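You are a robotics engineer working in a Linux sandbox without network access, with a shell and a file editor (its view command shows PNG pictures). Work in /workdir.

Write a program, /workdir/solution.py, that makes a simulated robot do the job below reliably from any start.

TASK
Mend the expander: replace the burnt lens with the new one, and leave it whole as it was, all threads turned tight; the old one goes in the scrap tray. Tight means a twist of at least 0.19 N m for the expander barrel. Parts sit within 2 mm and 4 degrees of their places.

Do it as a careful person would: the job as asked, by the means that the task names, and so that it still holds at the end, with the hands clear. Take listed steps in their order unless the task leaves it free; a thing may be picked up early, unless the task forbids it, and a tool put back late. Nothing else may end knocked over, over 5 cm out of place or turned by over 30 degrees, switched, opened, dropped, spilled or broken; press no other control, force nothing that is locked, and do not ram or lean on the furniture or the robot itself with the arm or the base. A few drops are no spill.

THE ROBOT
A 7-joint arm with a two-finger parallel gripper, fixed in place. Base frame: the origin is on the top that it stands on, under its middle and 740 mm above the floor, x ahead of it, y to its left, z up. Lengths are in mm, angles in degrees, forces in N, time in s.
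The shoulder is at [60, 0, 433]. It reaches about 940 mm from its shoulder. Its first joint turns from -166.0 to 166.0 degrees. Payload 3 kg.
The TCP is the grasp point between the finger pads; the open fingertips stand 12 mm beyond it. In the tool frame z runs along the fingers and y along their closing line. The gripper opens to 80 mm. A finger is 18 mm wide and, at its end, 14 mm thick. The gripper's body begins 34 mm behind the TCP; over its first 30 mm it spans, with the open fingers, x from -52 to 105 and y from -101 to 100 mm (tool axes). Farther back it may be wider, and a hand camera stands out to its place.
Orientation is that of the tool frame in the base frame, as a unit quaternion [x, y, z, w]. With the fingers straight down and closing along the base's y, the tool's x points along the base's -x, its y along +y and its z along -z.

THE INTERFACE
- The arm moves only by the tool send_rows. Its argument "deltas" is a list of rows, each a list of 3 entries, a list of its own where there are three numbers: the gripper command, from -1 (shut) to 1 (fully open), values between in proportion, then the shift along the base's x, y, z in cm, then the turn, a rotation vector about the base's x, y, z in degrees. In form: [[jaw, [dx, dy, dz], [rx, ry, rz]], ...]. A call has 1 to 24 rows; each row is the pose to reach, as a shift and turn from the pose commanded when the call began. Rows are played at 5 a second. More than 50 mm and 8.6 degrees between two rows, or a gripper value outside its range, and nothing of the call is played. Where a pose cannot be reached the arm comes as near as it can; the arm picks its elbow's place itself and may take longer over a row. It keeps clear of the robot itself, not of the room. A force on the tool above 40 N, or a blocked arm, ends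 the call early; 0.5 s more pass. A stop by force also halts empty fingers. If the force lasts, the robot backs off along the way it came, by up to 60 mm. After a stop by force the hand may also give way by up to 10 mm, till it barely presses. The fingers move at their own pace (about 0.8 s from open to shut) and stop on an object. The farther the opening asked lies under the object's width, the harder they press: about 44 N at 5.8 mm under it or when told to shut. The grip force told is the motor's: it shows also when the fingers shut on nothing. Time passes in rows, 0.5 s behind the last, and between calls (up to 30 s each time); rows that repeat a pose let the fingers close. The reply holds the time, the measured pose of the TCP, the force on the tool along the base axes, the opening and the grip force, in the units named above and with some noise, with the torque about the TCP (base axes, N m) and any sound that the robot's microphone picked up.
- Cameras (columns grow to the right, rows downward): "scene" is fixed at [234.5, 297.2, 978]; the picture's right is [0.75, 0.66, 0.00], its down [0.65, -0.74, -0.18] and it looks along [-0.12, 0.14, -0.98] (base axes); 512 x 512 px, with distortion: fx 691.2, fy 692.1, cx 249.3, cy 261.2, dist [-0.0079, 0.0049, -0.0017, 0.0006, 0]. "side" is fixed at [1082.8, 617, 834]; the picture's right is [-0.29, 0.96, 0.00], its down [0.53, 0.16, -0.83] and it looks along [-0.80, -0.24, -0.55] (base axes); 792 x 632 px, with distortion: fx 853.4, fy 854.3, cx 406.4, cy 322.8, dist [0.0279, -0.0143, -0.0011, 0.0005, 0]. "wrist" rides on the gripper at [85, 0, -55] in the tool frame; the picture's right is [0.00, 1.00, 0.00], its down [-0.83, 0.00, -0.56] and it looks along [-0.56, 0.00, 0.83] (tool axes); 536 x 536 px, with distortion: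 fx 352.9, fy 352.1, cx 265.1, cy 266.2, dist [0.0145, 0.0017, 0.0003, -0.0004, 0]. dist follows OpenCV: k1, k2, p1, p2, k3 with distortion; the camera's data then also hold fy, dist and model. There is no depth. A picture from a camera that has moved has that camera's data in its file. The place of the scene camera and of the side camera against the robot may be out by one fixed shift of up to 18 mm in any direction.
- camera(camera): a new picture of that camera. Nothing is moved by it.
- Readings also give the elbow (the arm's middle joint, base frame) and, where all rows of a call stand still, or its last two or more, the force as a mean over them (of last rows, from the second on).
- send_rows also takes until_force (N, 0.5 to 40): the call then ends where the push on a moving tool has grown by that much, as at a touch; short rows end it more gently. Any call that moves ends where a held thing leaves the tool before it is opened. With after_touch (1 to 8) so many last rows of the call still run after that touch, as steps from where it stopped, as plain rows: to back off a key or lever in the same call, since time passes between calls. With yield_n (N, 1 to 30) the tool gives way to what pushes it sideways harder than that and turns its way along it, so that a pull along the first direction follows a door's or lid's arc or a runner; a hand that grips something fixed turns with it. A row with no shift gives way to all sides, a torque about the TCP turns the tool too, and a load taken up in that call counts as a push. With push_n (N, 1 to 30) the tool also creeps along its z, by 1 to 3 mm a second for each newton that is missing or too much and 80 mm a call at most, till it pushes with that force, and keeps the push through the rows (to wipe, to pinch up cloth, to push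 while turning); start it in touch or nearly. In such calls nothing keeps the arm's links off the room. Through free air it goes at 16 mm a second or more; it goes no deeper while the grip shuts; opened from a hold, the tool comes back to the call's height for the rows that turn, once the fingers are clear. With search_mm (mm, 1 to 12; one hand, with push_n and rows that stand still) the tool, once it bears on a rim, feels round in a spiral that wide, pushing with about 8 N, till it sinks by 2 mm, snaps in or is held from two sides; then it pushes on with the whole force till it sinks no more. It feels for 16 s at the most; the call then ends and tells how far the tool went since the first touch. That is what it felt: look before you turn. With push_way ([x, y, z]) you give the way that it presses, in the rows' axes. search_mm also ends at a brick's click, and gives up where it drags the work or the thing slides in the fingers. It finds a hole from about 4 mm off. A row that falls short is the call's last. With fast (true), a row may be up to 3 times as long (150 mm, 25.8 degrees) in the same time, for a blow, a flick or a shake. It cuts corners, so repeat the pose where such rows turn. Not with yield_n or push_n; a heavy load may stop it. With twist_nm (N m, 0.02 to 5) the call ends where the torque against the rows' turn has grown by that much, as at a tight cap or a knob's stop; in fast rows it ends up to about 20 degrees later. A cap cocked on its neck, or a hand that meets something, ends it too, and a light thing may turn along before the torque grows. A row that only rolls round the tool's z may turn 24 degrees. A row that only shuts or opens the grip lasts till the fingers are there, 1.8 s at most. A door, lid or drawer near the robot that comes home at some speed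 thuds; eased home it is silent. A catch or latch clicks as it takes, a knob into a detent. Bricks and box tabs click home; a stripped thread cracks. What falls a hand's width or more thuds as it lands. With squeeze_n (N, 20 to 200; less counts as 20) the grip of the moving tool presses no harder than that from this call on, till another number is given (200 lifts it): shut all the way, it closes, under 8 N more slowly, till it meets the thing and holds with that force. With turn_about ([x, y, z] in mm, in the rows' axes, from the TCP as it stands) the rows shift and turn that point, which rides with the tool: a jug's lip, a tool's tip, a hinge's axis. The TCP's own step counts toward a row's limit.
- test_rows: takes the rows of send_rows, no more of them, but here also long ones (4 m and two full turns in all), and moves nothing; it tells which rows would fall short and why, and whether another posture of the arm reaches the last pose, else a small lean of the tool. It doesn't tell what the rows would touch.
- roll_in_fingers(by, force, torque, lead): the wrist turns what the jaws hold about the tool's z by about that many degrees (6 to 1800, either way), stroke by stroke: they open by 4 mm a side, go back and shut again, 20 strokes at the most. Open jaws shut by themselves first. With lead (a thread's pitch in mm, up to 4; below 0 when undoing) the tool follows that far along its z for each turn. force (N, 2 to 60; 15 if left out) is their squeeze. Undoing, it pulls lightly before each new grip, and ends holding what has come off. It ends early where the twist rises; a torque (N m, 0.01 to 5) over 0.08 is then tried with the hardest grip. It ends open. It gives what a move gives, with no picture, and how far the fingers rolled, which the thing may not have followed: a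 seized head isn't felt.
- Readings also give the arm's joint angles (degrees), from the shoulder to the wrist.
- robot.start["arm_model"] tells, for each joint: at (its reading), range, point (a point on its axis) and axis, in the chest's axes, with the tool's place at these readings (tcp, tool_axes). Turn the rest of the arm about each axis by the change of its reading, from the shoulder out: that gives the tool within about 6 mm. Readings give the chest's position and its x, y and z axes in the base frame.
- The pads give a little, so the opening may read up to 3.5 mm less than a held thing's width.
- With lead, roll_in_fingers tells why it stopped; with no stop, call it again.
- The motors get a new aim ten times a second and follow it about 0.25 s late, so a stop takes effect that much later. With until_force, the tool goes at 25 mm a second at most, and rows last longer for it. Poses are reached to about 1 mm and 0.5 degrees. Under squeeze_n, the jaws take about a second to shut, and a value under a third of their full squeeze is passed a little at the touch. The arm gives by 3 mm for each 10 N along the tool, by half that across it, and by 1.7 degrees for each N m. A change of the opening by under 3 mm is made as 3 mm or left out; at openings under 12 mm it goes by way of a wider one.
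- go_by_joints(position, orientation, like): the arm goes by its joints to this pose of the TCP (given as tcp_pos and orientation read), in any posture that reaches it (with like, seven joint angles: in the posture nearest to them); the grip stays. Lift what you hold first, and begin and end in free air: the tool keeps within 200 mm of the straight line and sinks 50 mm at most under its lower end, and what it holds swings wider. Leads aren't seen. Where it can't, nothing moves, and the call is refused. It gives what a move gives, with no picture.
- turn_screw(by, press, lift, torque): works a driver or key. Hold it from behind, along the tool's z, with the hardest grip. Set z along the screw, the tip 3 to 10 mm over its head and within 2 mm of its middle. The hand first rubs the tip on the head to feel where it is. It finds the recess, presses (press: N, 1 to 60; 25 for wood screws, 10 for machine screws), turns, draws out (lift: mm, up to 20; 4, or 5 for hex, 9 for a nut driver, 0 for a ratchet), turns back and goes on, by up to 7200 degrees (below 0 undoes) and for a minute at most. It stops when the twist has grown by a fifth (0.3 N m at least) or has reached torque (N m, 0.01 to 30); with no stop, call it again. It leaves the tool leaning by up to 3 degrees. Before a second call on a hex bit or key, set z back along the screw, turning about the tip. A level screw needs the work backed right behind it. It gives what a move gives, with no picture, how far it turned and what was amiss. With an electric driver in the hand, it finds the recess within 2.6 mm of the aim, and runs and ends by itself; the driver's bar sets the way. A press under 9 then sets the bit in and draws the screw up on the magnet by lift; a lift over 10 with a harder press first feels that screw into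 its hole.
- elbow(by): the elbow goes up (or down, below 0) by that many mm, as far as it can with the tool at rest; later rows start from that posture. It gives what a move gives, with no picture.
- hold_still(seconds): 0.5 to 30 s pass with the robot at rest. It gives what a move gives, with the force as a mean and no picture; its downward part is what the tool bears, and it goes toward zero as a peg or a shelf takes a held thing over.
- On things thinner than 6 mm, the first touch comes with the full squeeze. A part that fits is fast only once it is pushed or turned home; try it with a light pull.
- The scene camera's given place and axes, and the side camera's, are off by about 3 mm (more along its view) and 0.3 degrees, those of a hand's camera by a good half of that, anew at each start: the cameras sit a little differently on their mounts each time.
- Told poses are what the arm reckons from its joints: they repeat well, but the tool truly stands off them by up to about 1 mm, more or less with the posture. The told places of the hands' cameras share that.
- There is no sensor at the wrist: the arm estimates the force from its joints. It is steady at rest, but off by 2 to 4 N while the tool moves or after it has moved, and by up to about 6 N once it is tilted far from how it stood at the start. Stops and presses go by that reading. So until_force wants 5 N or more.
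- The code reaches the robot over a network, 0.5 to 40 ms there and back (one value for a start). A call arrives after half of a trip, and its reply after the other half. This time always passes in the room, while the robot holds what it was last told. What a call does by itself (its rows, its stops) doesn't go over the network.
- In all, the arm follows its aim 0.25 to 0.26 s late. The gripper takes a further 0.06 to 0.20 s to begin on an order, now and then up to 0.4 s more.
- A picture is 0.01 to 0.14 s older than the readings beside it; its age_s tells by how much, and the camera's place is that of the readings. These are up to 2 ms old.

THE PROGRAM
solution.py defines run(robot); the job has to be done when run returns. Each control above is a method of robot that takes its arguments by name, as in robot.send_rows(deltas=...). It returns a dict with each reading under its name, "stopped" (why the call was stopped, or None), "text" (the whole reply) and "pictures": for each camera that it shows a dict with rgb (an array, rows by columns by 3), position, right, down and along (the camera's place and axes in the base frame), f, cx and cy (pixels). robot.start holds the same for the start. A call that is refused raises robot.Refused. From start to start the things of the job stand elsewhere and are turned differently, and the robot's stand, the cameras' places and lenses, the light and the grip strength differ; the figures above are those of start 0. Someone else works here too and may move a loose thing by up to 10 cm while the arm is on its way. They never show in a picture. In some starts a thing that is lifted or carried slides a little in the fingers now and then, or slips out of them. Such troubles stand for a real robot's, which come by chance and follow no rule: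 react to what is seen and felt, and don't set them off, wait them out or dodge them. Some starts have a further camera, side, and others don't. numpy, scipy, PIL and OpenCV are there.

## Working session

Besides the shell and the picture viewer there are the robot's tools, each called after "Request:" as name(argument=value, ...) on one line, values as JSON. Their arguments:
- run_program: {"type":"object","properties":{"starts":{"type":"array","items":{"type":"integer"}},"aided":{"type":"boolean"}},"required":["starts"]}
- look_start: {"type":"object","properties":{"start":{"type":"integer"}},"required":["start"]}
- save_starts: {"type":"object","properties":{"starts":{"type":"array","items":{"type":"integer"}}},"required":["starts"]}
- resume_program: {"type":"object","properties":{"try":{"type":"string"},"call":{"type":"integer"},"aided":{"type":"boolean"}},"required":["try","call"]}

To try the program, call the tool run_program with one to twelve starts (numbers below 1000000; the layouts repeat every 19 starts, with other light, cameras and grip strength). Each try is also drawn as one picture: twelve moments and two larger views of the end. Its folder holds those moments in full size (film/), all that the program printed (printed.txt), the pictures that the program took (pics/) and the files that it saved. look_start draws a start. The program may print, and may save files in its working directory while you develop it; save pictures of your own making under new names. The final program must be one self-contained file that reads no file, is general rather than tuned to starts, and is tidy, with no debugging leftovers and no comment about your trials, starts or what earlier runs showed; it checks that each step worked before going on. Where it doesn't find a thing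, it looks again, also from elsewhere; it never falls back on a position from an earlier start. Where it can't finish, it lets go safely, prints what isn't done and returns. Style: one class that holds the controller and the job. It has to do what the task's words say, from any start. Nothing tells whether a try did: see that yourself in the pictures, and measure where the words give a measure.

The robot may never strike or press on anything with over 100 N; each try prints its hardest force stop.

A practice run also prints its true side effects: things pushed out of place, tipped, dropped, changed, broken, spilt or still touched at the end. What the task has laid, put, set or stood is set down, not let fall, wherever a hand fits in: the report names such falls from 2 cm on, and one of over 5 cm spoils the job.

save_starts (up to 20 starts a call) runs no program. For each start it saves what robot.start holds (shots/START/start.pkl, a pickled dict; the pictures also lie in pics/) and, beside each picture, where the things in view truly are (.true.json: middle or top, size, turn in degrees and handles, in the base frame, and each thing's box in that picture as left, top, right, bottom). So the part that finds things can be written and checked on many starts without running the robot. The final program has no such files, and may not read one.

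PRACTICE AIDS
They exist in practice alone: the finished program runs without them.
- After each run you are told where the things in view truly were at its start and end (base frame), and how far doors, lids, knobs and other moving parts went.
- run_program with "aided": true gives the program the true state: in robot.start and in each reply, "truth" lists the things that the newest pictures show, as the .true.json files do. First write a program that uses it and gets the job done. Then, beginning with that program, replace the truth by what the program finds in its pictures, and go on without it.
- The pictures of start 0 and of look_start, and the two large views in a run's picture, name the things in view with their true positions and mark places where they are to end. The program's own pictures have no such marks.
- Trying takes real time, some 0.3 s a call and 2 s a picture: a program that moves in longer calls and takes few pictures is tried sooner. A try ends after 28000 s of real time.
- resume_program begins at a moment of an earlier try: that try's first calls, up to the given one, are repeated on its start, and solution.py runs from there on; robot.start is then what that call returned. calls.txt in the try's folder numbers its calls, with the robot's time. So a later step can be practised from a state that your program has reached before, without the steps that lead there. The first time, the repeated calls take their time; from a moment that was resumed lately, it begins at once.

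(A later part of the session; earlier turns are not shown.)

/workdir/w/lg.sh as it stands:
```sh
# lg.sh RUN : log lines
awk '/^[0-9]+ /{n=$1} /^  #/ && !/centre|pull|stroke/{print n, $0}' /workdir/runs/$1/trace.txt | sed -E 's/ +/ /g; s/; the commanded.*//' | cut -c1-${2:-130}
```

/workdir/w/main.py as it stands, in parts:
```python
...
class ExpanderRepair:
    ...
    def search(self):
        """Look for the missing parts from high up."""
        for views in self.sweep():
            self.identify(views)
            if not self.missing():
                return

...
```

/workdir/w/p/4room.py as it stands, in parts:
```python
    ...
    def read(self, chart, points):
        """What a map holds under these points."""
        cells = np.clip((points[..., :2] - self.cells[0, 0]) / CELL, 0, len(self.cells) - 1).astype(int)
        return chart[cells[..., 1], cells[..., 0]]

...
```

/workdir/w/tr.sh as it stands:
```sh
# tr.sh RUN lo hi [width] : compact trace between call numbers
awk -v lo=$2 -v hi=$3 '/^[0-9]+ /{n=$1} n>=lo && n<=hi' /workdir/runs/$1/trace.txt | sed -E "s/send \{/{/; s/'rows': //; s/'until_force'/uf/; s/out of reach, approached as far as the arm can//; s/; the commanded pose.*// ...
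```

Request:
run_program(starts=[0,1,3,4,5,7,8,10,11,12,17,18], aided=true)

```text
start 0: the program ran to its end; ended at 706 s after 415 calls; force stops 0; side effects: none; picture: runs/070_start0/film.png
truly, at the start (base frame, mm): new lens middle [234.0, 335.0, 9.0], turned 35.0 degrees; output lens middle [94.0, 302.0, 83.0], turned 45.0 degrees; pressure ring middle [94.0, 302.0, 95.0], turned 45.0 degrees; expander barrel middle [94.0, 302.0, 69.0], turned 45.0 degrees; exp scrap top [122.0, 473.0, 4.0], turned 52.0 degrees
truly, at the end (base frame, mm): new lens middle [94.0, 301.0, 46.0], turned 134.0 degrees; spacer tube middle [94.0, 301.0, 65.0], turned 42.0 degrees; output lens middle [94.0, 301.0, 83.0], turned 151.0 degrees; pressure ring middle [-108.0, 349.0, 8.0], turned 132.0 degrees; expander barrel middle [220.0, 210.0, 39.0], turned 38.0 degrees; burnt lens middle [123.0, 473.0, 13.0], turned -33.0 degrees; exp scrap top [122.0, 473.0, 4.0], turned 52.0 degrees; expander leaflet middle [-66.0, 603.0, 133.0], turned 42.0 degrees; scrap tray middle [122.0, 473.0, 13.0], turned 52.0 degrees
Taking stock: the output lens does not stand where it was put.
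Taking stock: HARNESS output lens 180.
Taking stock: the output lens stood upside down.
  ! 394 send 140 row 7: the held thing left the tool; the comm ['heard: thud']
Taking stock: the pressure ring has slipped out of the fingers.
Stopped: it found no way there; nothing moved.
Not done: the expander is not whole; the barrel has not been tightened.

start 1: the program ran to its end; ended at 1077 s after 622 calls; force stops 3, the hardest at 40 N; side effects: none; picture: runs/070_start1/film.png
truly, at the start (base frame, mm): new lens middle [30.0, -475.0, 9.0], turned 64.0 degrees; output lens middle [97.0, -280.0, 83.0], turned -90.0 degrees; pressure ring middle [97.0, -280.0, 95.0], turned -90.0 degrees; expander barrel middle [97.0, -280.0, 69.0], turned -90.0 degrees; exp scrap top [163.0, -451.0, 4.0], turned -103.0 degrees; scrap tray middle [163.0, -451.0, 13.0], turned -103.0 degrees; slotted post middle [207.0, -635.0, 55.0], turned -92.0 degrees; guard roof middle [62.0, -670.0, 16.0], turned -90.0 degrees; beam dump middle [207.0, -725.0, 18.0], turned -90.0 degrees
truly, at the end (base frame, mm): new lens middle [97.0, -280.0, 46.0], turned -99.0 degrees; output lens middle [97.0, -281.0, 83.0], turned 124.0 degrees; pressure ring middle [97.0, -280.0, 95.0], turned -110.0 degrees; expander barrel middle [97.0, -280.0, 69.0], turned -94.0 degrees; burnt lens middle [162.0, -451.0, 13.0], turned 174.0 degrees; exp scrap top [163.0, -451.0, 4.0], turned -103.0 degrees; scrap tray middle [163.0, -451.0, 13.0], turned -103.0 degrees; slotted post middle [207.0, -635.0, 55.0], turned -92.0 degrees
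Taking stock: the new lens did not come down on the table.
  ! 270 send 17 row 5: the force on the tool passed its limit []
Taking stock: the new lens stood upside down.
  ! 408 send 17 row 5: the force on the tool passed its limit []
Taking stock: HARNESS pressure ring 0.
  ! 463 send 16 row 5: the force on the tool passed its limit []
Taking stock: the pressure ring stood upside down.
The expander is mended.

start 3: the program ran to its end; ended at 590 s after 375 calls; force stops 0; side effects: none; picture: runs/070_start3/film.png
truly, at the start (base frame, mm): new lens middle [297.0, -6.0, 9.0], turned 123.0 degrees; output lens middle [280.0, 147.0, 83.0], turned 0.0 degrees; pressure ring middle [280.0, 147.0, 95.0], turned 0.0 degrees; expander barrel middle [280.0, 147.0, 69.0], turned 0.0 degrees; exp scrap top [411.0, 175.0, 4.0], turned -78.0 degrees; expander leaflet middle [303.0, 429.0, 133.0], turned 12.0 degrees; scrap tray middle [411.0, 175.0, 13.0], turned -78.0 degrees
truly, at the end (base frame, mm): new lens middle [280.0, 147.0, 46.0], turned 124.0 degrees; spacer tube middle [286.0, -39.0, 21.0], turned -89.0 degrees; output lens middle [350.0, -40.0, 9.0], turned -24.0 degrees; pressure ring middle [501.0, -30.0, 8.0], turned -30.0 degrees; expander barrel middle [406.0, 55.0, 39.0], turned -47.0 degrees; burnt lens middle [412.0, 174.0, 13.0], turned -68.0 degrees; exp scrap top [411.0, 175.0, 4.0], turned -78.0 degrees; scrap tray middle [411.0, 175.0, 13.0], turned -78.0 degrees; slotted post middle [635.0, 257.0, 55.0], turned -2.0 degrees; expander leaflet middle [303.0, 429.0, 133.0], turned 12.0 degrees
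Taking stock: the spacer did not come down on the table.
Taking stock: the spacer does not stand where it was put.
Taking stock: not found standing upright: spacer.
Taking stock: not found standing upright: spacer.
Taking stock: not found standing upright: spacer.
Stopped: not found standing upright: spacer.
Not done: the expander is not whole; the barrel has not been tightened.

start 4: the program ran to its end; ended at 686 s after 442 calls; force stops 0; side effects: none; picture: runs/070_start4/film.png
truly, at the start (base frame, mm): new lens middle [180.0, -280.0, 9.0], turned 153.0 degrees; output lens middle [97.0, -280.0, 83.0], turned -90.0 degrees; pressure ring middle [97.0, -280.0, 95.0], turned -90.0 degrees; expander barrel middle [97.0, -280.0, 69.0], turned -90.0 degrees; exp scrap top [175.0, -489.0, 4.0], turned -88.0 degrees; scrap tray middle [175.0, -489.0, 13.0], turned -88.0 degrees; slotted post middle [207.0, -635.0, 55.0], turned -92.0 degrees; expander leaflet middle [364.0, -250.0, 133.0], turned -95.0 degrees
truly, at the end (base frame, mm): new lens middle [97.0, -280.0, 46.0], turned 153.0 degrees; output lens middle [96.0, -280.0, 83.0], turned 134.0 degrees; pressure ring middle [97.0, -280.0, 95.0], turned -95.0 degrees; expander barrel middle [97.0, -280.0, 69.0], turned -53.0 degrees; burnt lens middle [175.0, -489.0, 13.0], turned -145.0 degrees; exp scrap top [175.0, -489.0, 4.0], turned -88.0 degrees; scrap tray middle [175.0, -489.0, 13.0], turned -88.0 degrees; expander leaflet middle [364.0, -250.0, 133.0], turned -95.0 degrees; slotted post middle [207.0, -635.0, 55.0], turned -92.0 degrees
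Taking stock: the spacer could not be gripped to turn it over.
  ! 304 send 89 row 5: the held thing left the tool; the comm []
Taking stock: the pressure ring has slipped out of the fingers.
The expander is mended.

start 5: the program ran to its end; ended at 1106 s after 668 calls; force stops 0; side effects: none; picture: runs/070_start5/film.png
truly, at the start (base frame, mm): new lens middle [64.0, 331.0, 9.0], turned -2.0 degrees; output lens middle [129.0, 267.0, 83.0], turned 45.0 degrees; pressure ring middle [129.0, 267.0, 95.0], turned 45.0 degrees; expander barrel middle [129.0, 267.0, 69.0], turned 45.0 degrees; exp scrap top [282.0, 204.0, 4.0], turned -112.0 degrees; slotted post middle [303.0, 595.0, 55.0], turned 43.0 degrees; expander leaflet middle [-78.0, 444.0, 133.0], turned 54.0 degrees; beam dump middle [366.0, 659.0, 18.0], turned 45.0 degrees; guard roof middle [430.0, 518.0, 16.0], turned 45.0 degrees; scrap tray middle [282.0, 204.0, 13.0], turned -112.0 degrees
truly, at the end (base frame, mm): new lens middle [129.0, 266.0, 46.0], turned 130.0 degrees; output lens middle [129.0, 266.0, 83.0], turned -8.0 degrees; pressure ring middle [129.0, 266.0, 95.0], turned 18.0 degrees; expander barrel middle [129.0, 267.0, 69.0], turned 32.0 degrees; burnt lens middle [286.0, 207.0, 13.0], turned 66.0 degrees; exp scrap top [282.0, 204.0, 4.0], turned -112.0 degrees; expander leaflet middle [-78.0, 444.0, 133.0], turned 54.0 degrees; slotted post middle [303.0, 595.0, 55.0], turned 43.0 degrees; scrap tray middle [282.0, 204.0, 13.0], turned -112.0 degrees
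Taking stock: HARNESS new lens 180.
Taking stock: the new lens stood upside down.
Taking stock: HARNESS spacer 180.
Taking stock: the spacer stood upside down.
The expander is mended.

start 7: the program ran to its end; ended at 838 s after 501 calls; force stops 1, the hardest at 40 N; side effects: none; picture: runs/070_start7/film.png
truly, at the start (base frame, mm): new lens middle [347.0, -17.0, 9.0], turned 150.0 degrees; output lens middle [280.0, 97.0, 83.0], turned 0.0 degrees; pressure ring middle [280.0, 97.0, 95.0], turned 0.0 degrees; expander barrel middle [280.0, 97.0, 69.0], turned 0.0 degrees; exp scrap top [419.0, 124.0, 4.0], turned 118.0 degrees; scrap tray middle [419.0, 124.0, 13.0], turned 118.0 degrees; slotted post middle [635.0, 207.0, 55.0], turned -2.0 degrees; expander leaflet middle [304.0, 388.0, 133.0], turned 1.0 degrees; guard roof middle [670.0, 62.0, 16.0], turned 0.0 degrees; beam dump middle [725.0, 207.0, 18.0], turned 0.0 degrees
truly, at the end (base frame, mm): new lens middle [280.0, 97.0, 46.0], turned 149.0 degrees; output lens middle [280.0, 97.0, 83.0], turned -36.0 degrees; pressure ring middle [280.0, 97.0, 95.0], turned -3.0 degrees; expander barrel middle [280.0, 97.0, 69.0], turned -46.0 degrees; burnt lens middle [421.0, 124.0, 13.0], turned -42.0 degrees; exp scrap top [419.0, 124.0, 4.0], turned 118.0 degrees; scrap tray middle [419.0, 124.0, 13.0], turned 118.0 degrees; expander leaflet middle [304.0, 388.0, 133.0], turned 1.0 degrees; slotted post middle [635.0, 207.0, 55.0], turned -2.0 degrees
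  ! 210 send 16 row 5: the force on the tool passed its limit []
Taking stock: HARNESS spacer 0.
Taking stock: the spacer stood upside down.
  ! 365 send 111 row 6: the held thing left the tool; the comm []
Taking stock: the pressure ring has slipped out of the fingers.
The expander is mended.

start 8: the program ran to its end; ended at 1064 s after 615 calls; force stops 2, the hardest at 40 N; side effects: none; picture: runs/070_start8/film.png
truly, at the start (base frame, mm): new lens middle [270.0, 280.0, 9.0], turned 39.0 degrees; output lens middle [94.0, 302.0, 83.0], turned 45.0 degrees; pressure ring middle [94.0, 302.0, 95.0], turned 45.0 degrees; expander barrel middle [94.0, 302.0, 69.0], turned 45.0 degrees; exp scrap top [240.0, 414.0, 4.0], turned 160.0 degrees; slotted post middle [267.0, 631.0, 55.0], turned 43.0 degrees; scrap tray middle [240.0, 414.0, 13.0], turned 160.0 degrees; expander leaflet middle [-78.0, 431.0, 133.0], turned 55.0 degrees; guard roof middle [394.0, 553.0, 16.0], turned 45.0 degrees; beam dump middle [331.0, 694.0, 18.0], turned 45.0 degrees
truly, at the end (base frame, mm): new lens middle [94.0, 302.0, 46.0], turned 106.0 degrees; output lens middle [94.0, 302.0, 83.0], turned -64.0 degrees; pressure ring middle [93.0, 302.0, 95.0], turned -21.0 degrees; expander barrel middle [94.0, 302.0, 69.0], turned 8.0 degrees; burnt lens middle [235.0, 414.0, 13.0], turned -18.0 degrees; exp scrap top [232.0, 414.0, 4.0], turned 163.0 degrees; expander leaflet middle [-78.0, 431.0, 133.0], turned 55.0 degrees; scrap tray middle [232.0, 414.0, 13.0], turned 163.0 degrees
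Taking stock: HARNESS new lens 180.
Taking stock: the new lens stood upside down.
  ! 338 send 18 row 2: the force on the tool passed its limit []
Taking stock: HARNESS spacer 180.
  ! 392 send 16 row 5: the force on the tool passed its limit []
Taking stock: the spacer stood upside down.
  ! 524 send 129 row 5: the held thing left the tool; the comm []
Taking stock: the barrel has slipped out of the fingers.
The expander is mended.

start 10: the program ran to its end; ended at 1095 s after 640 calls; force stops 0; side effects: none; picture: runs/070_start10/film.png
truly, at the start (base frame, mm): new lens middle [378.0, -21.0, 9.0], turned 133.0 degrees; output lens middle [280.0, 47.0, 83.0], turned 0.0 degrees; pressure ring middle [280.0, 47.0, 95.0], turned 0.0 degrees; expander barrel middle [280.0, 47.0, 69.0], turned 0.0 degrees; exp scrap top [496.0, 13.0, 4.0], turned -84.0 degrees; scrap tray middle [496.0, 13.0, 13.0], turned -84.0 degrees; guard roof middle [670.0, 12.0, 16.0], turned 0.0 degrees
truly, at the end (base frame, mm): new lens middle [280.0, 47.0, 46.0], turned -73.0 degrees; output lens middle [280.0, 47.0, 83.0], turned 91.0 degrees; pressure ring middle [280.0, 47.0, 95.0], turned 57.0 degrees; expander barrel middle [280.0, 47.0, 69.0], turned 0.0 degrees; burnt lens middle [498.0, 18.0, 13.0], turned 133.0 degrees; exp scrap top [496.0, 13.0, 4.0], turned -84.0 degrees; scrap tray middle [496.0, 13.0, 13.0], turned -84.0 degrees; slotted post middle [635.0, 157.0, 55.0], turned -2.0 degrees; expander leaflet middle [258.0, 286.0, 133.0], turned -13.0 degrees
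Taking stock: the new lens did not come down on the table.
Taking stock: the new lens did not come down on the table.
Taking stock: HARNESS output lens 180.
Taking stock: the output lens stood upside down.
The expander is mended.

start 11: the program ran to its end; ended at 1021 s after 594 calls; force stops 0; side effects: none; picture: runs/070_start11/film.png
truly, at the start (base frame, mm): new lens middle [168.0, -356.0, 9.0], turned -170.0 degrees; output lens middle [97.0, -280.0, 83.0], turned -90.0 degrees; pressure ring middle [97.0, -280.0, 95.0], turned -90.0 degrees; expander barrel middle [97.0, -280.0, 69.0], turned -90.0 degrees; exp scrap top [30.0, -448.0, 4.0], turned -21.0 degrees; slotted post middle [207.0, -635.0, 55.0], turned -92.0 degrees; scrap tray middle [30.0, -448.0, 13.0], turned -21.0 degrees; guard roof middle [62.0, -670.0, 16.0], turned -90.0 degrees; expander leaflet middle [337.0, -291.0, 133.0], turned -97.0 degrees; beam dump middle [207.0, -725.0, 18.0], turned -90.0 degrees
truly, at the end (base frame, mm): new lens middle [97.0, -280.0, 46.0], turned 175.0 degrees; output lens middle [96.0, -280.0, 83.0], turned -118.0 degrees; pressure ring middle [96.0, -280.0, 95.0], turned -179.0 degrees; expander barrel middle [97.0, -280.0, 69.0], turned -95.0 degrees; burnt lens middle [31.0, -447.0, 13.0], turned -15.0 degrees; exp scrap top [30.0, -448.0, 4.0], turned -21.0 degrees; expander leaflet middle [337.0, -291.0, 133.0], turned -97.0 degrees; scrap tray middle [30.0, -448.0, 13.0], turned -21.0 degrees; slotted post middle [207.0, -635.0, 55.0], turned -92.0 degrees
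Taking stock: HARNESS output lens 0.
Taking stock: the output lens stood upside down.
Taking stock: HARNESS pressure ring 180.
Taking stock: the pressure ring stood upside down.
The expander is mended.

start 12: the program ran to its end; ended at 939 s after 548 calls; force stops 0; side effects: none; picture: runs/070_start12/film.png
truly, at the start (base frame, mm): new lens middle [49.0, 349.0, 9.0], turned -9.0 degrees; output lens middle [153.0, 330.0, 83.0], turned 90.0 degrees; pressure ring middle [153.0, 330.0, 95.0], turned 90.0 degrees; expander barrel middle [153.0, 330.0, 69.0], turned 90.0 degrees; exp scrap top [129.0, 543.0, 4.0], turned 88.0 degrees; scrap tray middle [129.0, 543.0, 13.0], turned 88.0 degrees; slotted post middle [43.0, 685.0, 55.0], turned 88.0 degrees; guard roof middle [188.0, 720.0, 16.0], turned 90.0 degrees; expander leaflet middle [-131.0, 447.0, 133.0], turned 99.0 degrees
truly, at the end (base frame, mm): new lens middle [153.0, 330.0, 46.0], turned -16.0 degrees; output lens middle [153.0, 330.0, 83.0], turned 137.0 degrees; pressure ring middle [153.0, 330.0, 95.0], turned 118.0 degrees; expander barrel middle [153.0, 330.0, 69.0], turned -169.0 degrees; burnt lens middle [129.0, 540.0, 13.0], turned 48.0 degrees; exp scrap top [129.0, 543.0, 4.0], turned 88.0 degrees; scrap tray middle [129.0, 543.0, 13.0], turned 88.0 degrees; expander leaflet middle [-131.0, 447.0, 133.0], turned 99.0 degrees
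Taking stock: HARNESS new lens 0.
Taking stock: the new lens stood upside down.
Taking stock: HARNESS output lens 180.
Taking stock: the output lens stood upside down.
The expander is mended.

start 17: the program ran to its end; ended at 1117 s after 636 calls; force stops 1, the hardest at 40 N; side effects: none; picture: runs/070_start17/film.png
truly, at the start (base frame, mm): new lens middle [186.0, -254.0, 9.0], turned 31.0 degrees; output lens middle [97.0, -280.0, 83.0], turned -90.0 degrees; pressure ring middle [97.0, -280.0, 95.0], turned -90.0 degrees; expander barrel middle [97.0, -280.0, 69.0], turned -90.0 degrees; exp scrap top [101.0, -466.0, 4.0], turned -60.0 degrees; scrap tray middle [101.0, -466.0, 13.0], turned -60.0 degrees; slotted post middle [207.0, -635.0, 55.0], turned -92.0 degrees; expander leaflet middle [355.0, -159.0, 133.0], turned -83.0 degrees
truly, at the end (base frame, mm): new lens middle [97.0, -280.0, 46.0], turned 44.0 degrees; output lens middle [97.0, -279.0, 83.0], turned 144.0 degrees; pressure ring middle [97.0, -279.0, 95.0], turned 177.0 degrees; expander barrel middle [97.0, -280.0, 69.0], turned -93.0 degrees; burnt lens middle [100.0, -467.0, 13.0], turned -143.0 degrees; exp scrap top [101.0, -466.0, 4.0], turned -60.0 degrees; scrap tray middle [101.0, -466.0, 13.0], turned -60.0 degrees; slotted post middle [207.0, -635.0, 55.0], turned -92.0 degrees
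Taking stock: HARNESS new lens 0.
Taking stock: the new lens was not where the fingers felt for it.
  ! 288 send 16 row 5: the force on the tool passed its limit []
Taking stock: the new lens stood upside down.
Taking stock: HARNESS spacer 180.
Taking stock: the spacer stood upside down.
The expander is mended.

start 18: the program ran to its end; ended at 1041 s after 607 calls; force stops 3, the hardest at 40 N; side effects: none; picture: runs/070_start18/film.png
truly, at the start (base frame, mm): new lens middle [273.0, -64.0, 9.0], turned -81.0 degrees; output lens middle [280.0, 97.0, 83.0], turned 0.0 degrees; pressure ring middle [280.0, 97.0, 95.0], turned 0.0 degrees; expander barrel middle [280.0, 97.0, 69.0], turned 0.0 degrees; exp scrap top [478.0, 146.0, 4.0], turned -116.0 degrees; scrap tray middle [478.0, 146.0, 13.0], turned -116.0 degrees; slotted post middle [635.0, 207.0, 55.0], turned -2.0 degrees; expander leaflet middle [209.0, 384.0, 133.0], turned 12.0 degrees
truly, at the end (base frame, mm): new lens middle [280.0, 96.0, 46.0], turned -90.0 degrees; output lens middle [280.0, 97.0, 83.0], turned -12.0 degrees; pressure ring middle [280.0, 97.0, 95.0], turned -97.0 degrees; expander barrel middle [280.0, 97.0, 69.0], turned 14.0 degrees; burnt lens middle [480.0, 146.0, 13.0], turned 0.0 degrees; exp scrap top [478.0, 146.0, 4.0], turned -116.0 degrees; scrap tray middle [478.0, 146.0, 13.0], turned -116.0 degrees; slotted post middle [635.0, 207.0, 55.0], turned -2.0 degrees; expander leaflet middle [209.0, 384.0, 133.0], turned 12.0 degrees
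  ! 222 send 17 row 5: the force on the tool passed its limit []
Taking stock: HARNESS spacer 180.
  ! 277 send 17 row 5: the force on the tool passed its limit []
Taking stock: the spacer stood upside down.
Taking stock: HARNESS output lens 180.
  ! 420 send 17 row 5: the force on the tool passed its limit []
Taking stock: the output lens stood upside down.
The expander is mended.
```

```bash
cd /workdir; for s in 0 1 3 4 5 7 8 10 11 12 17 18; do echo "== $s"; sh w/lg.sh 070_start$s 150 | grep -E "rocking|rested|MISHAP|felt|examined" | sed -E 's/np.float64|array|# |pressure //g; s/([0-9]\.[0-9])[0-9]+/\1/g' | tr '\n' '|' | cut -c1-900; echo; done
```

```text
== 0
132 MISHAP the output lens does not stand where it was put|248 rocking place (([330.1 , 330.0, 0. ]), (140.7)) 31.1|254 rested [0.1 0.0 0.1 ]|260 rested [-0.1 0.0 -1. ]|267 rested [ 0.1 -0.2 1.8 ]|272 MISHAP HARNESS output lens 180|296 examined output lens [318.2 341.0 -5.3] 0.7|302 felt 31.1|303 rocking place (([330.1 , 330.0, 0. ]), (140.7)) 31.1|309 rested [ 0. -0.1 -0.5 ]|315 rested [0. 0.3 0.9 ]|322 rested [ 0.4 0.4 -2.4 ]|327 MISHAP the output lens stood upside down|351 examined output lens [317.5 341.6 -0.8] 0.7|357 felt 0.0|391 rocking place (([330.1 , 330.0, 0. ]), (140.7)) 31.1|394 MISHAP the ring has slipped out of the fingers|

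== 1
185 rocking place (([ -90.1, -450. , 0. ]), (-18.4)) 8.5|191 rested [ 0.3 -0.5 -0.3]|197 rested [-0.6 0.2 -0.3]|204 rested [-0.1 -0.4 6.7 ]|208 MISHAP the new lens did not come down on the table|255 examined new lens [ -64.8 -495.5 -4.5] 0.9|261 felt 31.6|262 rocking place (([ -90.1, -460. , 0. ]), (-18.0)) 8.5|268 rested [ 0.2 -0.3 0.7]|274 rested [-0.7 0.7 -0.9]|281 rested [-0.3 -0.1 1.8 ]|286 MISHAP the new lens stood upside down|310 examined new lens [ -75.3 -464.9 -0.1] 0.9|316 felt 0.0|400 rocking place (([ -80.1, -440. , 0. ]), (-17.6)) 26.0|406 rested [ 0. -0.1 0. ]|412 rested [0. 0. 1.4]|419 rested [ 0.0 -0.0 -0.1 ]|424 MISHAP HARNESS ring 0|448 examined ring [ -61.6 -445.8 -5.1] 0.9|454 felt 32.1|455 rocking place (([ -80.1, -440. , 0. ]), (-17.6)) 26.0|461 rested [-0.6 -0.3 0.3]|467 rested [ 0.2 -0.4 -0.2]|474 rested [-0.2 -0.6 0.5 ]|479 MISHAP the ring stood upside down|503 e

== 3
209 rocking place (([430. , -49.9, 0. ]), (127.3)) -3.6|215 rested [-0.4 0.1 0.2 ]|221 rested [ 0.7 -0.1 1.5 ]|228 rested [-0.2 0.1 6.8 ]|232 MISHAP the spacer did not come down on the table|258 MISHAP the spacer does not stand where it was put|285 MISHAP not found standing upright: spacer|315 MISHAP not found standing upright: spacer|345 MISHAP not found standing upright: spacer|

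== 4
209 rocking place (([ -79.8 , -479.8, 0. ]), (-16.2)) 18.3|211 MISHAP the spacer could not be gripped to turn it over|236 examined spacer [ 212.5 -345.2 -0.5] 0.7|242 felt 0.0|301 rocking place (([ -59.8 , -429.8, 0. ]), (-30.5)) 44.9|304 MISHAP the ring has slipped out of the fingers|329 examined ring [ 33.6 -388.9 -0.2] 1.0|335 felt 0.0|

== 5
216 rocking place (([439.9, 290. , 0. ]), (127.3)) 1.3|222 rested [ 0.6 -0.1 0.1]|228 rested [ 0.3 -0.4 1.5]|235 rested [ 0.3 0.5 -1.7 ]|240 MISHAP HARNESS new lens 180|264 examined new lens [431.2 303.3 -5.2] 0.9|270 felt 31.4|271 rocking place (([429.9, 290. , 0. ]), (128.0)) 4.0|277 rested [-0.2 0.1 3.1]|283 rested [-0.3 0.7 1.1]|290 rested [-0.1 -0.1 -1.8 ]|295 MISHAP the new lens stood upside down|319 examined new lens [419.8 302.6 -0.6] 0.9|325 felt 0.0|359 rocking place (([429.9, 290. , 0. ]), (128.0)) 8.2|365 rested [0.1 0.1 0.2]|371 rested [ 0.4 -0.6 0.2]|378 rested [ 0.0 -0.4 0.8 ]|383 MISHAP HARNESS spacer 180|407 examined spacer [427.0 293.4 -4.9] 0.6|413 felt 31.9|414 rocking place (([429.9, 290. , 0. ]), (128.0)) 8.2|420 rested [0.3 0.2 1. ]|426 rested [-0.5 0.1 0. ]|433 rested [-0.4 -0.1 -1.4 ]|438 MISHAP the spacer stood upside down|462 examined spacer [426.7 294.3 -0.5] 

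== 7
202 rocking place (([530. , -99.9, 0. ]), (92.9)) 2.0|208 rested [-0.2 0.3 -0.3 ]|214 rested [0.1 0.9 0.6 ]|221 rested [-0.3 0.2 1.1 ]|226 MISHAP HARNESS spacer 0|250 examined spacer [529.5 -93.7 -5.5 ] 0.8|256 felt 31.9|257 rocking place (([530. , -99.9, 0. ]), (92.9)) 2.0|263 rested [ 0.3 0.3 -0.6 ]|269 rested [ 0.1 -0.0 0.5 ]|276 rested [-0.7 -0.6 -0.3 ]|281 MISHAP the spacer stood upside down|305 examined spacer [529.6 -94.5 -1.0] 0.7|311 felt 0.0|362 rocking place (([400. , -99.9, 0. ]), (88.6)) 5.7|365 MISHAP the ring has slipped out of the fingers|386 examined ring [299.3 -69.9 -1.5] 1.0|392 felt 0.0|

== 8
186 rocking place (([410. , 340.2, 0. ]), (134.1)) 1.4|192 rested [-0.2 0.0 0.6 ]|198 rested [ 1. -0.3 -0.6 ]|205 rested [ 0.2 -0.8 4.7 ]|210 MISHAP HARNESS new lens 180|234 examined new lens [393.2 349.2 -5.1] 0.9|240 felt 31.4|241 rocking place (([410. , 340.2, 0. ]), (134.1)) 1.4|247 rested [-0.7 0.3 0.4 ]|253 rested [ 0.5 -1.1 -1.2 ]|260 rested [0.4 0.2 0.1 ]|265 MISHAP the new lens stood upside down|289 examined new lens [398.4 351.2 -0.8] 0.9|295 felt 0.0|329 rocking place (([410. , 340.2, 0. ]), (134.1)) 1.4|335 rested [ 0.4 -0.0 -0.2 ]|341 rested [ 0.2 -0.0 2.5 ]|348 rested [ 0.1 -0.1 -0.1 ]|353 MISHAP HARNESS spacer 180|377 examined spacer [406.6 343.8 -5.4 ] 0.6|383 felt 31.9|384 rocking place (([410. , 340.2, 0. ]), (134.1)) 1.4|390 rested [-0.4 0.8 -0.6 ]|396 rested [0.5 0.0 0.8 ]|403 rested [-0.5 -0.3 1.6 ]|408 MISHAP the spacer stood upside down|432 examined spacer [405.3 3

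== 10
188 rocking place (([ 430.2 , -150.1, 0. ]), (-112.0)) -7.4|198 rested [0.3 0.0 0.3 ]|204 rested [ 0.4 0.1 -0.4 ]|211 rested [ 0.1 0.1 10.5 ]|215 MISHAP the new lens did not come down on the table|261 examined new lens [356.1 -59.3 -4.8 ] 0.9|267 felt 31.3|268 rocking place (([ 430.2 , -150.1, 0. ]), (-112.0)) -5.0|278 rested [ 0.2 -0.2 0.1 ]|284 rested [-0.4 -0.0 -1.3 ]|291 rested [-0.0 0.2 10.7 ]|295 MISHAP the new lens did not come down on the table|328 examined new lens [ 439.2 -150.7 -0.2] 0.9|334 felt 0.0|393 rocking place (([ 480.2 , -150.1, 0. ]), (-94.6)) 0.8|399 rested [0. 0.2 0.6 ]|405 rested [-0.1 0.2 2.9 ]|412 rested [-0.1 0.4 -0.9 ]|417 MISHAP HARNESS output lens 180|441 examined output lens [ 476.4 -165.1 -5.5] 0.6|447 felt 31.1|448 rocking place (([ 480.2 , -150.1, 0. ]), (-94.6)) 0.8|454 rested [ 0. -0.1 -0.6 ]|460 rested [ 0.1 -0.1 -0.4 ]|467 rested [-0.3 -0.6 1. ]|472 

== 11
235 rocking place (([ -89.9 , -459.7, 0. ]), (-48.0)) 0.8|241 rested [-0.4 -0.1 0.6 ]|247 rested [-0.6 0.4 -1.6 ]|254 rested [-0.5 -0.3 0.8 ]|259 MISHAP HARNESS output lens 0|283 examined output lens [ -79.8 -471.3 -5.4] 0.7|289 felt 31.3|290 rocking place (([ -99.9 , -489.7, 0. ]), (-18.0)) 1.6|296 rested [ 0.2 -0.3 -0.2 ]|302 rested [ 0.1 -0.0 -0.5 ]|309 rested [-0.1 0.1 -1.6 ]|314 MISHAP the output lens stood upside down|338 examined output lens [ -84.2 -493.8 -0.9 ] 0.7|344 felt 0.0|378 rocking place (([ -99.9 , -489.7, 0. ]), (-18.0)) 4.3|384 rested [-0.4 -0.6 -0.8 ]|390 rested [-0.2 0.2 1.3 ]|397 rested [-0.6 0.6 1.7 ]|402 MISHAP HARNESS ring 180|426 examined ring [ -82.3 -494.3 -5.4] 0.9|432 felt 31.9|433 rocking place (([ -99.9 , -459.7, 0. ]), (-49.1)) 1.5|439 rested [ 0.2 -0.5 -0.5 ]|445 rested [ 0.3 -0.1 -2.3 ]|452 rested [-0.3 -0.5 -2.5 ]|457 MISHAP the ring stood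 upside down

== 12
161 rocking place (([340., 510., 0.]), (151.2)) 13.3|167 rested [0.3 0.1 1.9]|173 rested [ 0.4 -0.4 0.2]|180 rested [ 0.1 -0.1 1.4 ]|185 MISHAP HARNESS new lens 0|205 examined new lens [326.3 517.7 -5.5] 0.9|211 felt 31.6|212 rocking place (([340., 510., 0.]), (151.2)) 13.3|218 rested [ 0.1 0.2 -0.4]|224 rested [0.5 0. 1.2]|231 rested [ 0.1 -0. -0.8 ]|236 MISHAP the new lens stood upside down|256 examined new lens [326.6 517.6 -0.6] 0.9|262 felt 0.0|309 rocking place (([320., 460., 0.]), (-14.4)) 26.4|315 rested [ 0.1 0. -0.2]|321 rested [ 0.1 -0.2 -1.3]|328 rested [-0.0 0.2 0.3 ]|333 MISHAP HARNESS output lens 180|353 examined output lens [335.4 456.6 -5.6] 0.7|359 felt 31.6|360 rocking place (([320., 460., 0.]), (-14.4)) 26.4|366 rested [ 0.3 0.1 -0.4]|372 rested [-0.8 0.1 0.5]|379 rested [-0.0 -0.3 1.3 ]|384 MISHAP the output lens stood upside down|404 examined output lens [335.3 456.

== 17
188 rocking place (([-100. , -520.1, 0. ]), (27.8)) 4.9|198 rested [-0.1 0.0 -0.1 ]|204 rested [-0.4 -0.0 2.6 ]|211 rested [-0.3 0.1 -0.4 ]|216 MISHAP HARNESS new lens 0|240 examined new lens [ -86.7 -511.4 -5.2] 0.9|246 felt 0.0|249 MISHAP the new lens was not where the fingers felt for it|273 examined new lens [-113.9 -560.5 -5.0] 0.9|279 felt 31.5|280 rocking place (([-100. , -520.1, 0. ]), (27.8)) 1.4|286 rested [-0.3 -0.5 0.3 ]|292 rested [ 0.8 -0.0 2.6 ]|299 rested [-0.0 -0.5 0.5 ]|304 MISHAP the new lens stood upside down|328 examined new lens [ -86.0 -512.1 -0.9] 0.9|334 felt 0.0|370 rocking place (([ -90. , -420.1, 0. ]), (-214.6)) 10.1|376 rested [ 0. -0.6 0.2 ]|382 rested [ 0. -0.3 0.8 ]|389 rested [-0.2 0.1 -0.2 ]|394 MISHAP HARNESS spacer 180|418 examined spacer [ -95.1 -416.4 -4.4] 0.6|424 felt 31.9|425 rocking place (([ -90. , -450.1, 0. ]), (-198.4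)) 10.1|431 rested [-0.1

== 18
210 rocking place (([ 399.9 , -100.1, 0. ]), (73.6)) 2.9|220 rested [ 0.1 0.1 -0.1 ]|226 rested [-0.5 0.0 1.9 ]|233 rested [0.4 0.3 2.3 ]|238 MISHAP HARNESS spacer 180|262 examined spacer [402. -92.5 -4.6] 0.6|268 felt 32.0|269 rocking place (([ 399.9 , -100.1, 0. ]), (73.6)) 3.0|275 rested [ 0.3 -0.3 0.8 ]|281 rested [ 0.2 -0.2 2.3 ]|288 rested [ 0.0 -0.2 0.3 ]|293 MISHAP the spacer stood upside down|317 examined spacer [401.8 -92.3 0.1] 0.7|323 felt 0.0|357 rocking place (([489.9 , -80.1, 0. ]), (109.4)) 18.9|363 rested [0.2 0.2 0.4 ]|369 rested [ 0.2 -0.3 2.8 ]|376 rested [ 0.0 -0.3 -1.4 ]|381 MISHAP HARNESS output lens 180|405 examined output lens [484.3 -63.3 -5.2] 0.7|411 felt 31.6|412 rocking place (([489.9 , -80.1, 0. ]), (109.4)) 20.5|418 rested [-0.3 0.3 0.2 ]|424 rested [0.1 0.1 0.6 ]|431 rested [ 1.1 -0.3 0.5 ]|436 MISHAP the output lens stood upside down|460 examined output 
```

```bash
cd /workdir; t(){ sh w/tr.sh 070_start$1 $2 $3 400 | grep -v "#" | sed -E 's/np.float64//; s/ R[0-9]+ t[0-9.]+//; s/ q\[[^]]*\]//' | cut -c1-175; }; for a in "1 270" "1 408" "1 463" "7 210" "8 338" "8 392" "17 288" "18 222" "18 420"; do set -- $a; t $1 $2 $2; done; echo; t 1 199 204; t 10 206 211; t 3 223 228; echo; t 0 392 394; t 4 210 211;  t 4 302 304; t 7 363 365; grep -A12 -B3 REFUSED runs/070_start0/trace.txt | tail -12 | cut -c1-150
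```

```text
270 {uf: 15,(5,(0.32),[-0.2,0.2,1.3],[11.7,36.0,0.3])} p[-90.7,-458.6,16.8] yaw -17.9 tilt 36.2 F[-0.8,1.5,-0.9] w52.9 0.1 stopped in row 5: the force on the tool passed its l
408 {uf: 15,(5,(0.33),[0.0,0.1,2.0],[11.5,36.1,0.2])} p[-79.8,-439.4,17.0] yaw -17.7 tilt 36.4 F[-1.6,1.6,-1.3] w53.2 0.1 stopped in row 5: the force on the tool passed its li
463 {uf: 15,(5,(0.34),[0.6,0.3,1.7],[11.3,36.0,0.0])} p[-79.9,-439.5,16.0] yaw -17.8 tilt 35.9 F[-1.4,1.6,0.3] w53.4 0.1 stopped in row 5: the force on the tool passed its lim
210 {uf: 15,(5,(0.34),[0.3,-0.3,2.4],[-38.0,-2.0,0.3])} p[530.3,-99.5,16.4] yaw 93.0 tilt 35.7 F[2.2,-0.5,0.2] w53.6 0.0 stopped in row 5: the force on the tool passed its lim
338 {'squeeze_n': 40,(2,-1.0,[0.0,0.0,0.0])} p[410.4,341.1,18.3] yaw 134.6 tilt 37.0 F[-1.5,-1.2,0.5] w41.4 35.5 stopped in row 2: the force on the tool passed its limit at 40
392 {uf: 15,(5,(0.34),[0.0,0.0,2.6],[-27.3,-26.3,-0.1])} p[410.1,340.5,16.3] yaw 133.9 tilt 35.8 F[-2.8,0.4,0.6] w53.6 0.0 stopped in row 5: the force on the tool passed its l
288 {uf: 15,(5,(0.32),[-0.2,0.6,1.6],[-17.8,33.4,0.2])} p[-99.1,-519.3,16.4] yaw 28.2 tilt 36.0 F[2.0,-3.1,-0.3] w52.8 0.0 stopped in row 5: the force on the tool passed its l
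222 {uf: 15,(5,(0.34),[-0.1,-0.1,2.1],[-36.4,10.9,0.1])} p[399.2,-99.8,16.8] yaw 73.7 tilt 35.9 F[1.6,1.6,1.5] w53.7 0.1 stopped in row 5: the force on the tool passed its lim
420 {uf: 15,(5,(0.33),[0.3,-0.3,1.9],[-36.0,-12.6,0.2])} p[489.4,-79.7,16.6] yaw 109.4 tilt 35.7 F[1.2,1.9,1.8] w53.1 0.0 stopped in row 5: the force on the tool passed its li

199 {uf: 15,(12,(0.33),[15.8,-5.4,0.4],[28.4,85.6,0.1])} p[-74.5,-454.9,20.7] yaw -18.2 tilt 37.8 F[-0.9,0.4,-2.1] w53.0 0.2  
200 {'squeeze_n': 40,(2,-1.0,[0.0,0.0,0.0])} p[-74.4,-454.9,20.7] yaw -18.0 tilt 37.8 F[-0.9,0.4,-2.0] w40.6 28.0  
201 {(1,-1.0,[0.0,0.0,11.3])} p[-74.7,-455.4,32.2] yaw -18.2 tilt 37.8 F[-1.0,-0.1,-3.1] w40.6 28.4  
202 {(12,-1.0,[0.0,0.0,0.0],[-28.3,-85.3,-0.3])} p[-74.9,-455.2,33.2] yaw -18.5 tilt 51.8 F[-0.4,2.1,-1.2] w40.6 27.9  
203 {uf: 8,(2,-1.0,[-0.0,0.1,-5.2])} p[-74.4,-455.1,26.8] yaw -18.5 tilt 52.0 F[-0.5,1.5,0.3] w40.6 27.6  
204 {uf: 6,(12,-1.0,[-0.5,0.0,-13.3])} p[-75.1,-455.5,23.7] yaw -18.5 tilt 52.0 F[-0.3,1.9,-0.5] w40.6 28.0 stopped in row 7: FORCE
206 {uf: 15,(12,(0.32),[-6.2,-14.2,0.3],[83.1,-33.9,-0.2])} p[423.7,-165.3,21.2] yaw -112.0 tilt 37.4 F[-0.1,1.1,0.7] w52.9 0.0  
207 {'squeeze_n': 40,(2,-1.0,[0.0,0.0,0.0])} p[423.7,-165.1,20.7] yaw -112.1 tilt 37.7 F[-0.7,0.4,0.6] w40.5 36.1  
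208 {(1,-1.0,[0.0,0.0,11.3])} p[423.9,-164.9,31.8] yaw -112.1 tilt 37.7 F[-1.7,0.2,-2.0] w40.5 36.1  
209 {(12,-1.0,[0.0,0.0,0.0],[-83.1,33.7,-0.0])} p[423.6,-164.8,32.1] yaw -112.1 tilt 51.9 F[0.0,2.5,1.0] w40.5 36.1  
210 {uf: 8,(1,-1.0,[0.6,-0.2,-4.1])} p[424.0,-164.5,28.3] yaw -112.1 tilt 51.8 F[0.2,2.1,1.5] w40.5 35.8  
211 {uf: 6,(13,-1.0,[0.2,-0.5,-14.8])} p[424.3,-164.8,27.5] yaw -112.1 tilt 51.3 F[0.9,1.1,2.5] w40.5 36.4 stopped in row 5: FORCE
223 {uf: 15,(12,(0.33),[-3.6,4.2,-1.4],[-71.3,-54.6,-0.2])} p[427.8,-45.2,23.1] yaw 126.9 tilt 37.1 F[0.9,-4.8,6.8] w53.2 0.0  
224 {'squeeze_n': 40,(2,-1.0,[0.0,0.0,0.0])} p[427.3,-44.7,23.2] yaw 127.3 tilt 37.6 F[-1.1,-1.5,6.0] w41.4 23.3  
225 {(1,-1.0,[0.0,0.0,8.8])} p[426.8,-46.6,29.2] yaw 127.4 tilt 37.7 F[-1.4,-1.0,-2.4] w41.4 23.6  
226 {(12,-1.0,[0.0,0.0,0.0],[71.3,54.5,-0.1])} p[427.1,-45.9,30.2] yaw 127.1 tilt 51.9 F[1.0,-1.3,-0.9] w41.2 23.1  
227 {uf: 8,(1,-1.0,[-0.1,-0.0,-2.2])} p[426.7,-45.8,27.7] yaw 127.5 tilt 52.2 F[1.1,-1.3,0.1] w41.2 23.4  
228 {uf: 6,(12,-1.0,[0.3,-0.1,-14.2])} p[426.7,-45.8,23.8] yaw 127.5 tilt 52.1 F[1.9,-1.4,0.7] w41.2 23.4 stopped in row 6: FORCE

392 {uf: 15,(24,0.35,[0.1,-0.1,-124.7])} p[-20.5,361.0,14.7] yaw 95.6 tilt 0.2 F[0.9,-0.2,0.7] w52.7 0.0  
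393 {'squeeze_n': 40,(2,-1.0,[0.0,0.0,0.0])} p[-20.2,361.8,14.9] yaw 95.7 tilt 0.3 F[1.7,0.6,-0.8] w40.9 43.2  
394 {(7,-1.0,[0.0,0.0,125.1])} p[-20.4,360.9,140.1] yaw 95.8 tilt 0.2 F[0.2,0.8,-0.3] w23.9 0.0 stopped in row 7: the held thing left the tool
210 {uf: 15,(24,0.35,[-0.4,-0.2,-125.2])} p[130.9,-390.7,14.8] yaw -82.5 tilt 0.1 F[-1.8,0.1,2.2] w53.0 0.1  
211 {'squeeze_n': 40,(2,-1.0,[0.0,0.0,0.0])} p[131.1,-390.2,14.6] yaw -82.5 tilt 0.0 F[-1.7,1.6,0.6] w0.0 22.0  
302 {uf: 15,(24,0.35,[0.3,-0.4,-124.5])} p[31.6,-391.0,15.6] yaw -85.7 tilt 0.2 F[-1.2,1.6,1.6] w52.6 0.0  
303 {'squeeze_n': 40,(2,-1.0,[0.0,0.0,0.0])} p[31.3,-391.2,15.2] yaw -85.7 tilt 0.2 F[-1.6,1.9,1.2] w41.0 29.3  
304 {(7,-1.0,[0.0,0.0,124.8])} p[31.4,-390.2,88.9] yaw -85.5 tilt 0.5 F[0.5,1.2,0.1] w0.0 21.4 stopped in row 5: the held thing left the tool
363 {uf: 15,(24,0.35,[-0.1,-0.1,-124.8])} p[301.0,-69.2,15.3] yaw 23.8 tilt 0.2 F[0.3,-0.1,-0.1] w53.0 0.0  
364 {'squeeze_n': 40,(2,-1.0,[0.0,0.0,0.0])} p[301.0,-69.5,15.2] yaw 23.8 tilt 0.5 F[0.5,0.4,0.1] w41.5 37.6  
365 {(7,-1.0,[0.0,0.0,124.8])} p[300.6,-69.3,111.1] yaw 23.7 tilt 0.3 F[-0.3,0.8,-0.9] w0.0 22.9 stopped in row 6: the held thing left the tool
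  # Traceback (most recent call last):
  File "solution.py", line 478, in swing
    self.note(self.robot.go_by_joints(position=tcp[0].tolist(), like=angles.tolist(),
              ~~~~~~~~~~~~~~~~~~~~~~~^^^^^^^^^^^^^^^^^^^^^^^^^^^^^^^^^^^^^^^^^^^^^^^^
                                      orientation=Rotation.from_matrix(tool[0]).as_quat().tolist()))
                                      ^^^^^^^^^^^^^^^^^^^^^^^^^^^^^^^^^^^^^^^^^^^^^^^^^^^^^^^^^^^^^
  File "solution.py", line 1068, in call
    try: rep = getattr(s.r, name)(**kw)
               ~~~~~~~~~~~~~~~~~~^^^^^^
           ~~~~~~~~~~~~^^
```

```bash
cd /workdir; python3 - <<'E'
import glob,re,collections
tot=collections.Counter(); sl=collections.Counter()
for d in sorted(glob.glob('runs/06[0-9]_start*')+glob.glob('runs/07*_start*')):
    try: t=open(d+'/trace.txt').read().split('\n')
    except: continue
    n=0; ev=[]; last=''
    for l in t:
        if l[:1].isdigit(): last=l
        m=re.search(r'# hold (\D+?) (-?[\d.]+|None)',l)
        if m:
            n+=1; tot[m.group(1)]+=1
            if m.group(2)!='None' and float(m.group(2))>1.5: ev.append('slide:%s %s@%d'%(m.group(1)[-6:],m.group(2),n))
        if 'left the tool' in l: ev.append('OUT@%d %s z%s t%s'%(n+1,l.split()[1],re.search(r'p\[[^,]*,[^,]*, ([\d.]+)',l).group(1),re.search(r' t([\d.]+)',l).group(1)))
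        m=re.search(r'MISHAP the (.*) has slipped',l)
        if m: sl[m.group(1)]+=1; ev.append(m.group(1)[-6:])
    if ev: print(d[5:],*ev)
print(tot,sl)
E
grep -B8 -A1 REFUSED runs/070_start0/trace.txt | tail -14 | sed -E 's/ F\[.* q/ q/' | cut -c1-150
```

```text
060_start150 slide:spacer 4.0@5
060_start151 OUT@3 send z140.1 t197.3 t lens
060_start152 OUT@2 send z148.7 t158.9 spacer slide:spacer 2.0@5
060_start154 slide:spacer 2.0@5
060_start155 slide:spacer 2.0@2 slide:t lens 5.0@5 OUT@7 go_b z146.3 t286.6 spacer
061_start111 OUT@1 send z169.2 t133.0 barrel OUT@5 send z122.5 t288.5 spacer
061_start128 slide:spacer 2.25@5
061_start129 OUT@1 send z162.0 t152.4 barrel OUT@4 send z141.5 t292.3 spacer OUT@9 send z141.1 t503.4 t lens
061_start152 OUT@1 send z165.4 t132.9 barrel
061_start155 OUT@2 go_b z145.4 t169.5 e ring
062_start158 slide:e ring 1.75@2
062_start160 slide:w lens 1.75@8
062_start162 slide:t lens 2.5@9
062_start167 slide:spacer 3.25@4 OUT@9 send z82.3 t437.9 e ring slide:barrel 1.75@18
065_start171 slide:barrel 8.0@1
065_start173 slide:e ring 4.0@2 slide:t lens 5.75@6
065_start174 OUT@4 go_b z151.0 t227.3 spacer slide:spacer 4.5@6
065_start178 slide:w lens 1.75@7
065_start180 OUT@1 send z156.4 t127.6 barrel slide:t lens 6.5@9 OUT@10 go_b z147.8 t462.1 e ring
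068_start2 OUT@1 send z106.7 t334.8
070_start0 OUT@10 send z140.1 t678.7 e ring
070_start11 slide:e ring 3.25@9
070_start4 OUT@9 send z88.9 t475.1 e ring
070_start5 slide:spacer 2.25@5
070_start7 OUT@9 send z111.1 t619.0 e ring
070_start8 OUT@10 send z129.1 t915.1 barrel
Counter({'barrel': 133, 'spacer': 126, 'output lens': 103, 'pressure ring': 98, 'new lens': 81, 'burnt lens': 57}) Counter({'pressure ring': 6, 'spacer': 5, 'barrel': 5, 'burnt lens': 1, 'output lens': 1})
404 send {'rows': (11, np.float64(0.25), [-0.2, 0.2, 0.5], [0.3, -0.3, 84.7])} R964 t694.7 p[93.9, 302.0, 141.3] yaw 90.9 tilt 0.1 q[100, 24, -25, 142
405 camera []
406 send {'rows': (11, np.float64(0.25), [0.2, -0.1, -0.3], [-0.0, -0.1, 85.1])} R969 t698.2 p[94.0, 301.9, 140.9] yaw 176.1 tilt 0.1 q[100, 24, -25, 
407 camera []
  # seated output lens [-0.64  0.15] 0.89
  # stock ['new lens', 'spacer', 'output lens'] {'barrel': array([219.8 , 210.69,   0.  ]), 'burnt lens': array([118.71, 476.7 ,   4.  ]), 'pressure r
408 go_b {} R973 t701.0 p[21.6, 384.0, 143.6] yaw 89.0 tilt 11.4 q[99, 21, -18, 146, -98, -10, -85]  
409 go_b {} R974 t702.9 p[-58.4, 405.7, 148.5] yaw 12.5 tilt 10.7 q[104, 18, -7, 151, -52, 0, -41]  
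410 go_by_joints REFUSED it found no way there; nothing moved
411 go_b {} R975 t704.2 p[-83.1, 388.4, 146.1] yaw -26.1 tilt 6.3 q[108, 16, -2, 153, -29, 4, -19]  
412 go_by_joints REFUSED it found no way there; nothing moved
413 go_b {} R976 t705.2 p[-93.6, 372.9, 143.5] yaw -45.2 tilt 3.3 q[108, 16, 0, 154, -19, 6, -6]  
414 go_by_joints REFUSED it found no way there; nothing moved
  # Traceback (most recent call last):
```

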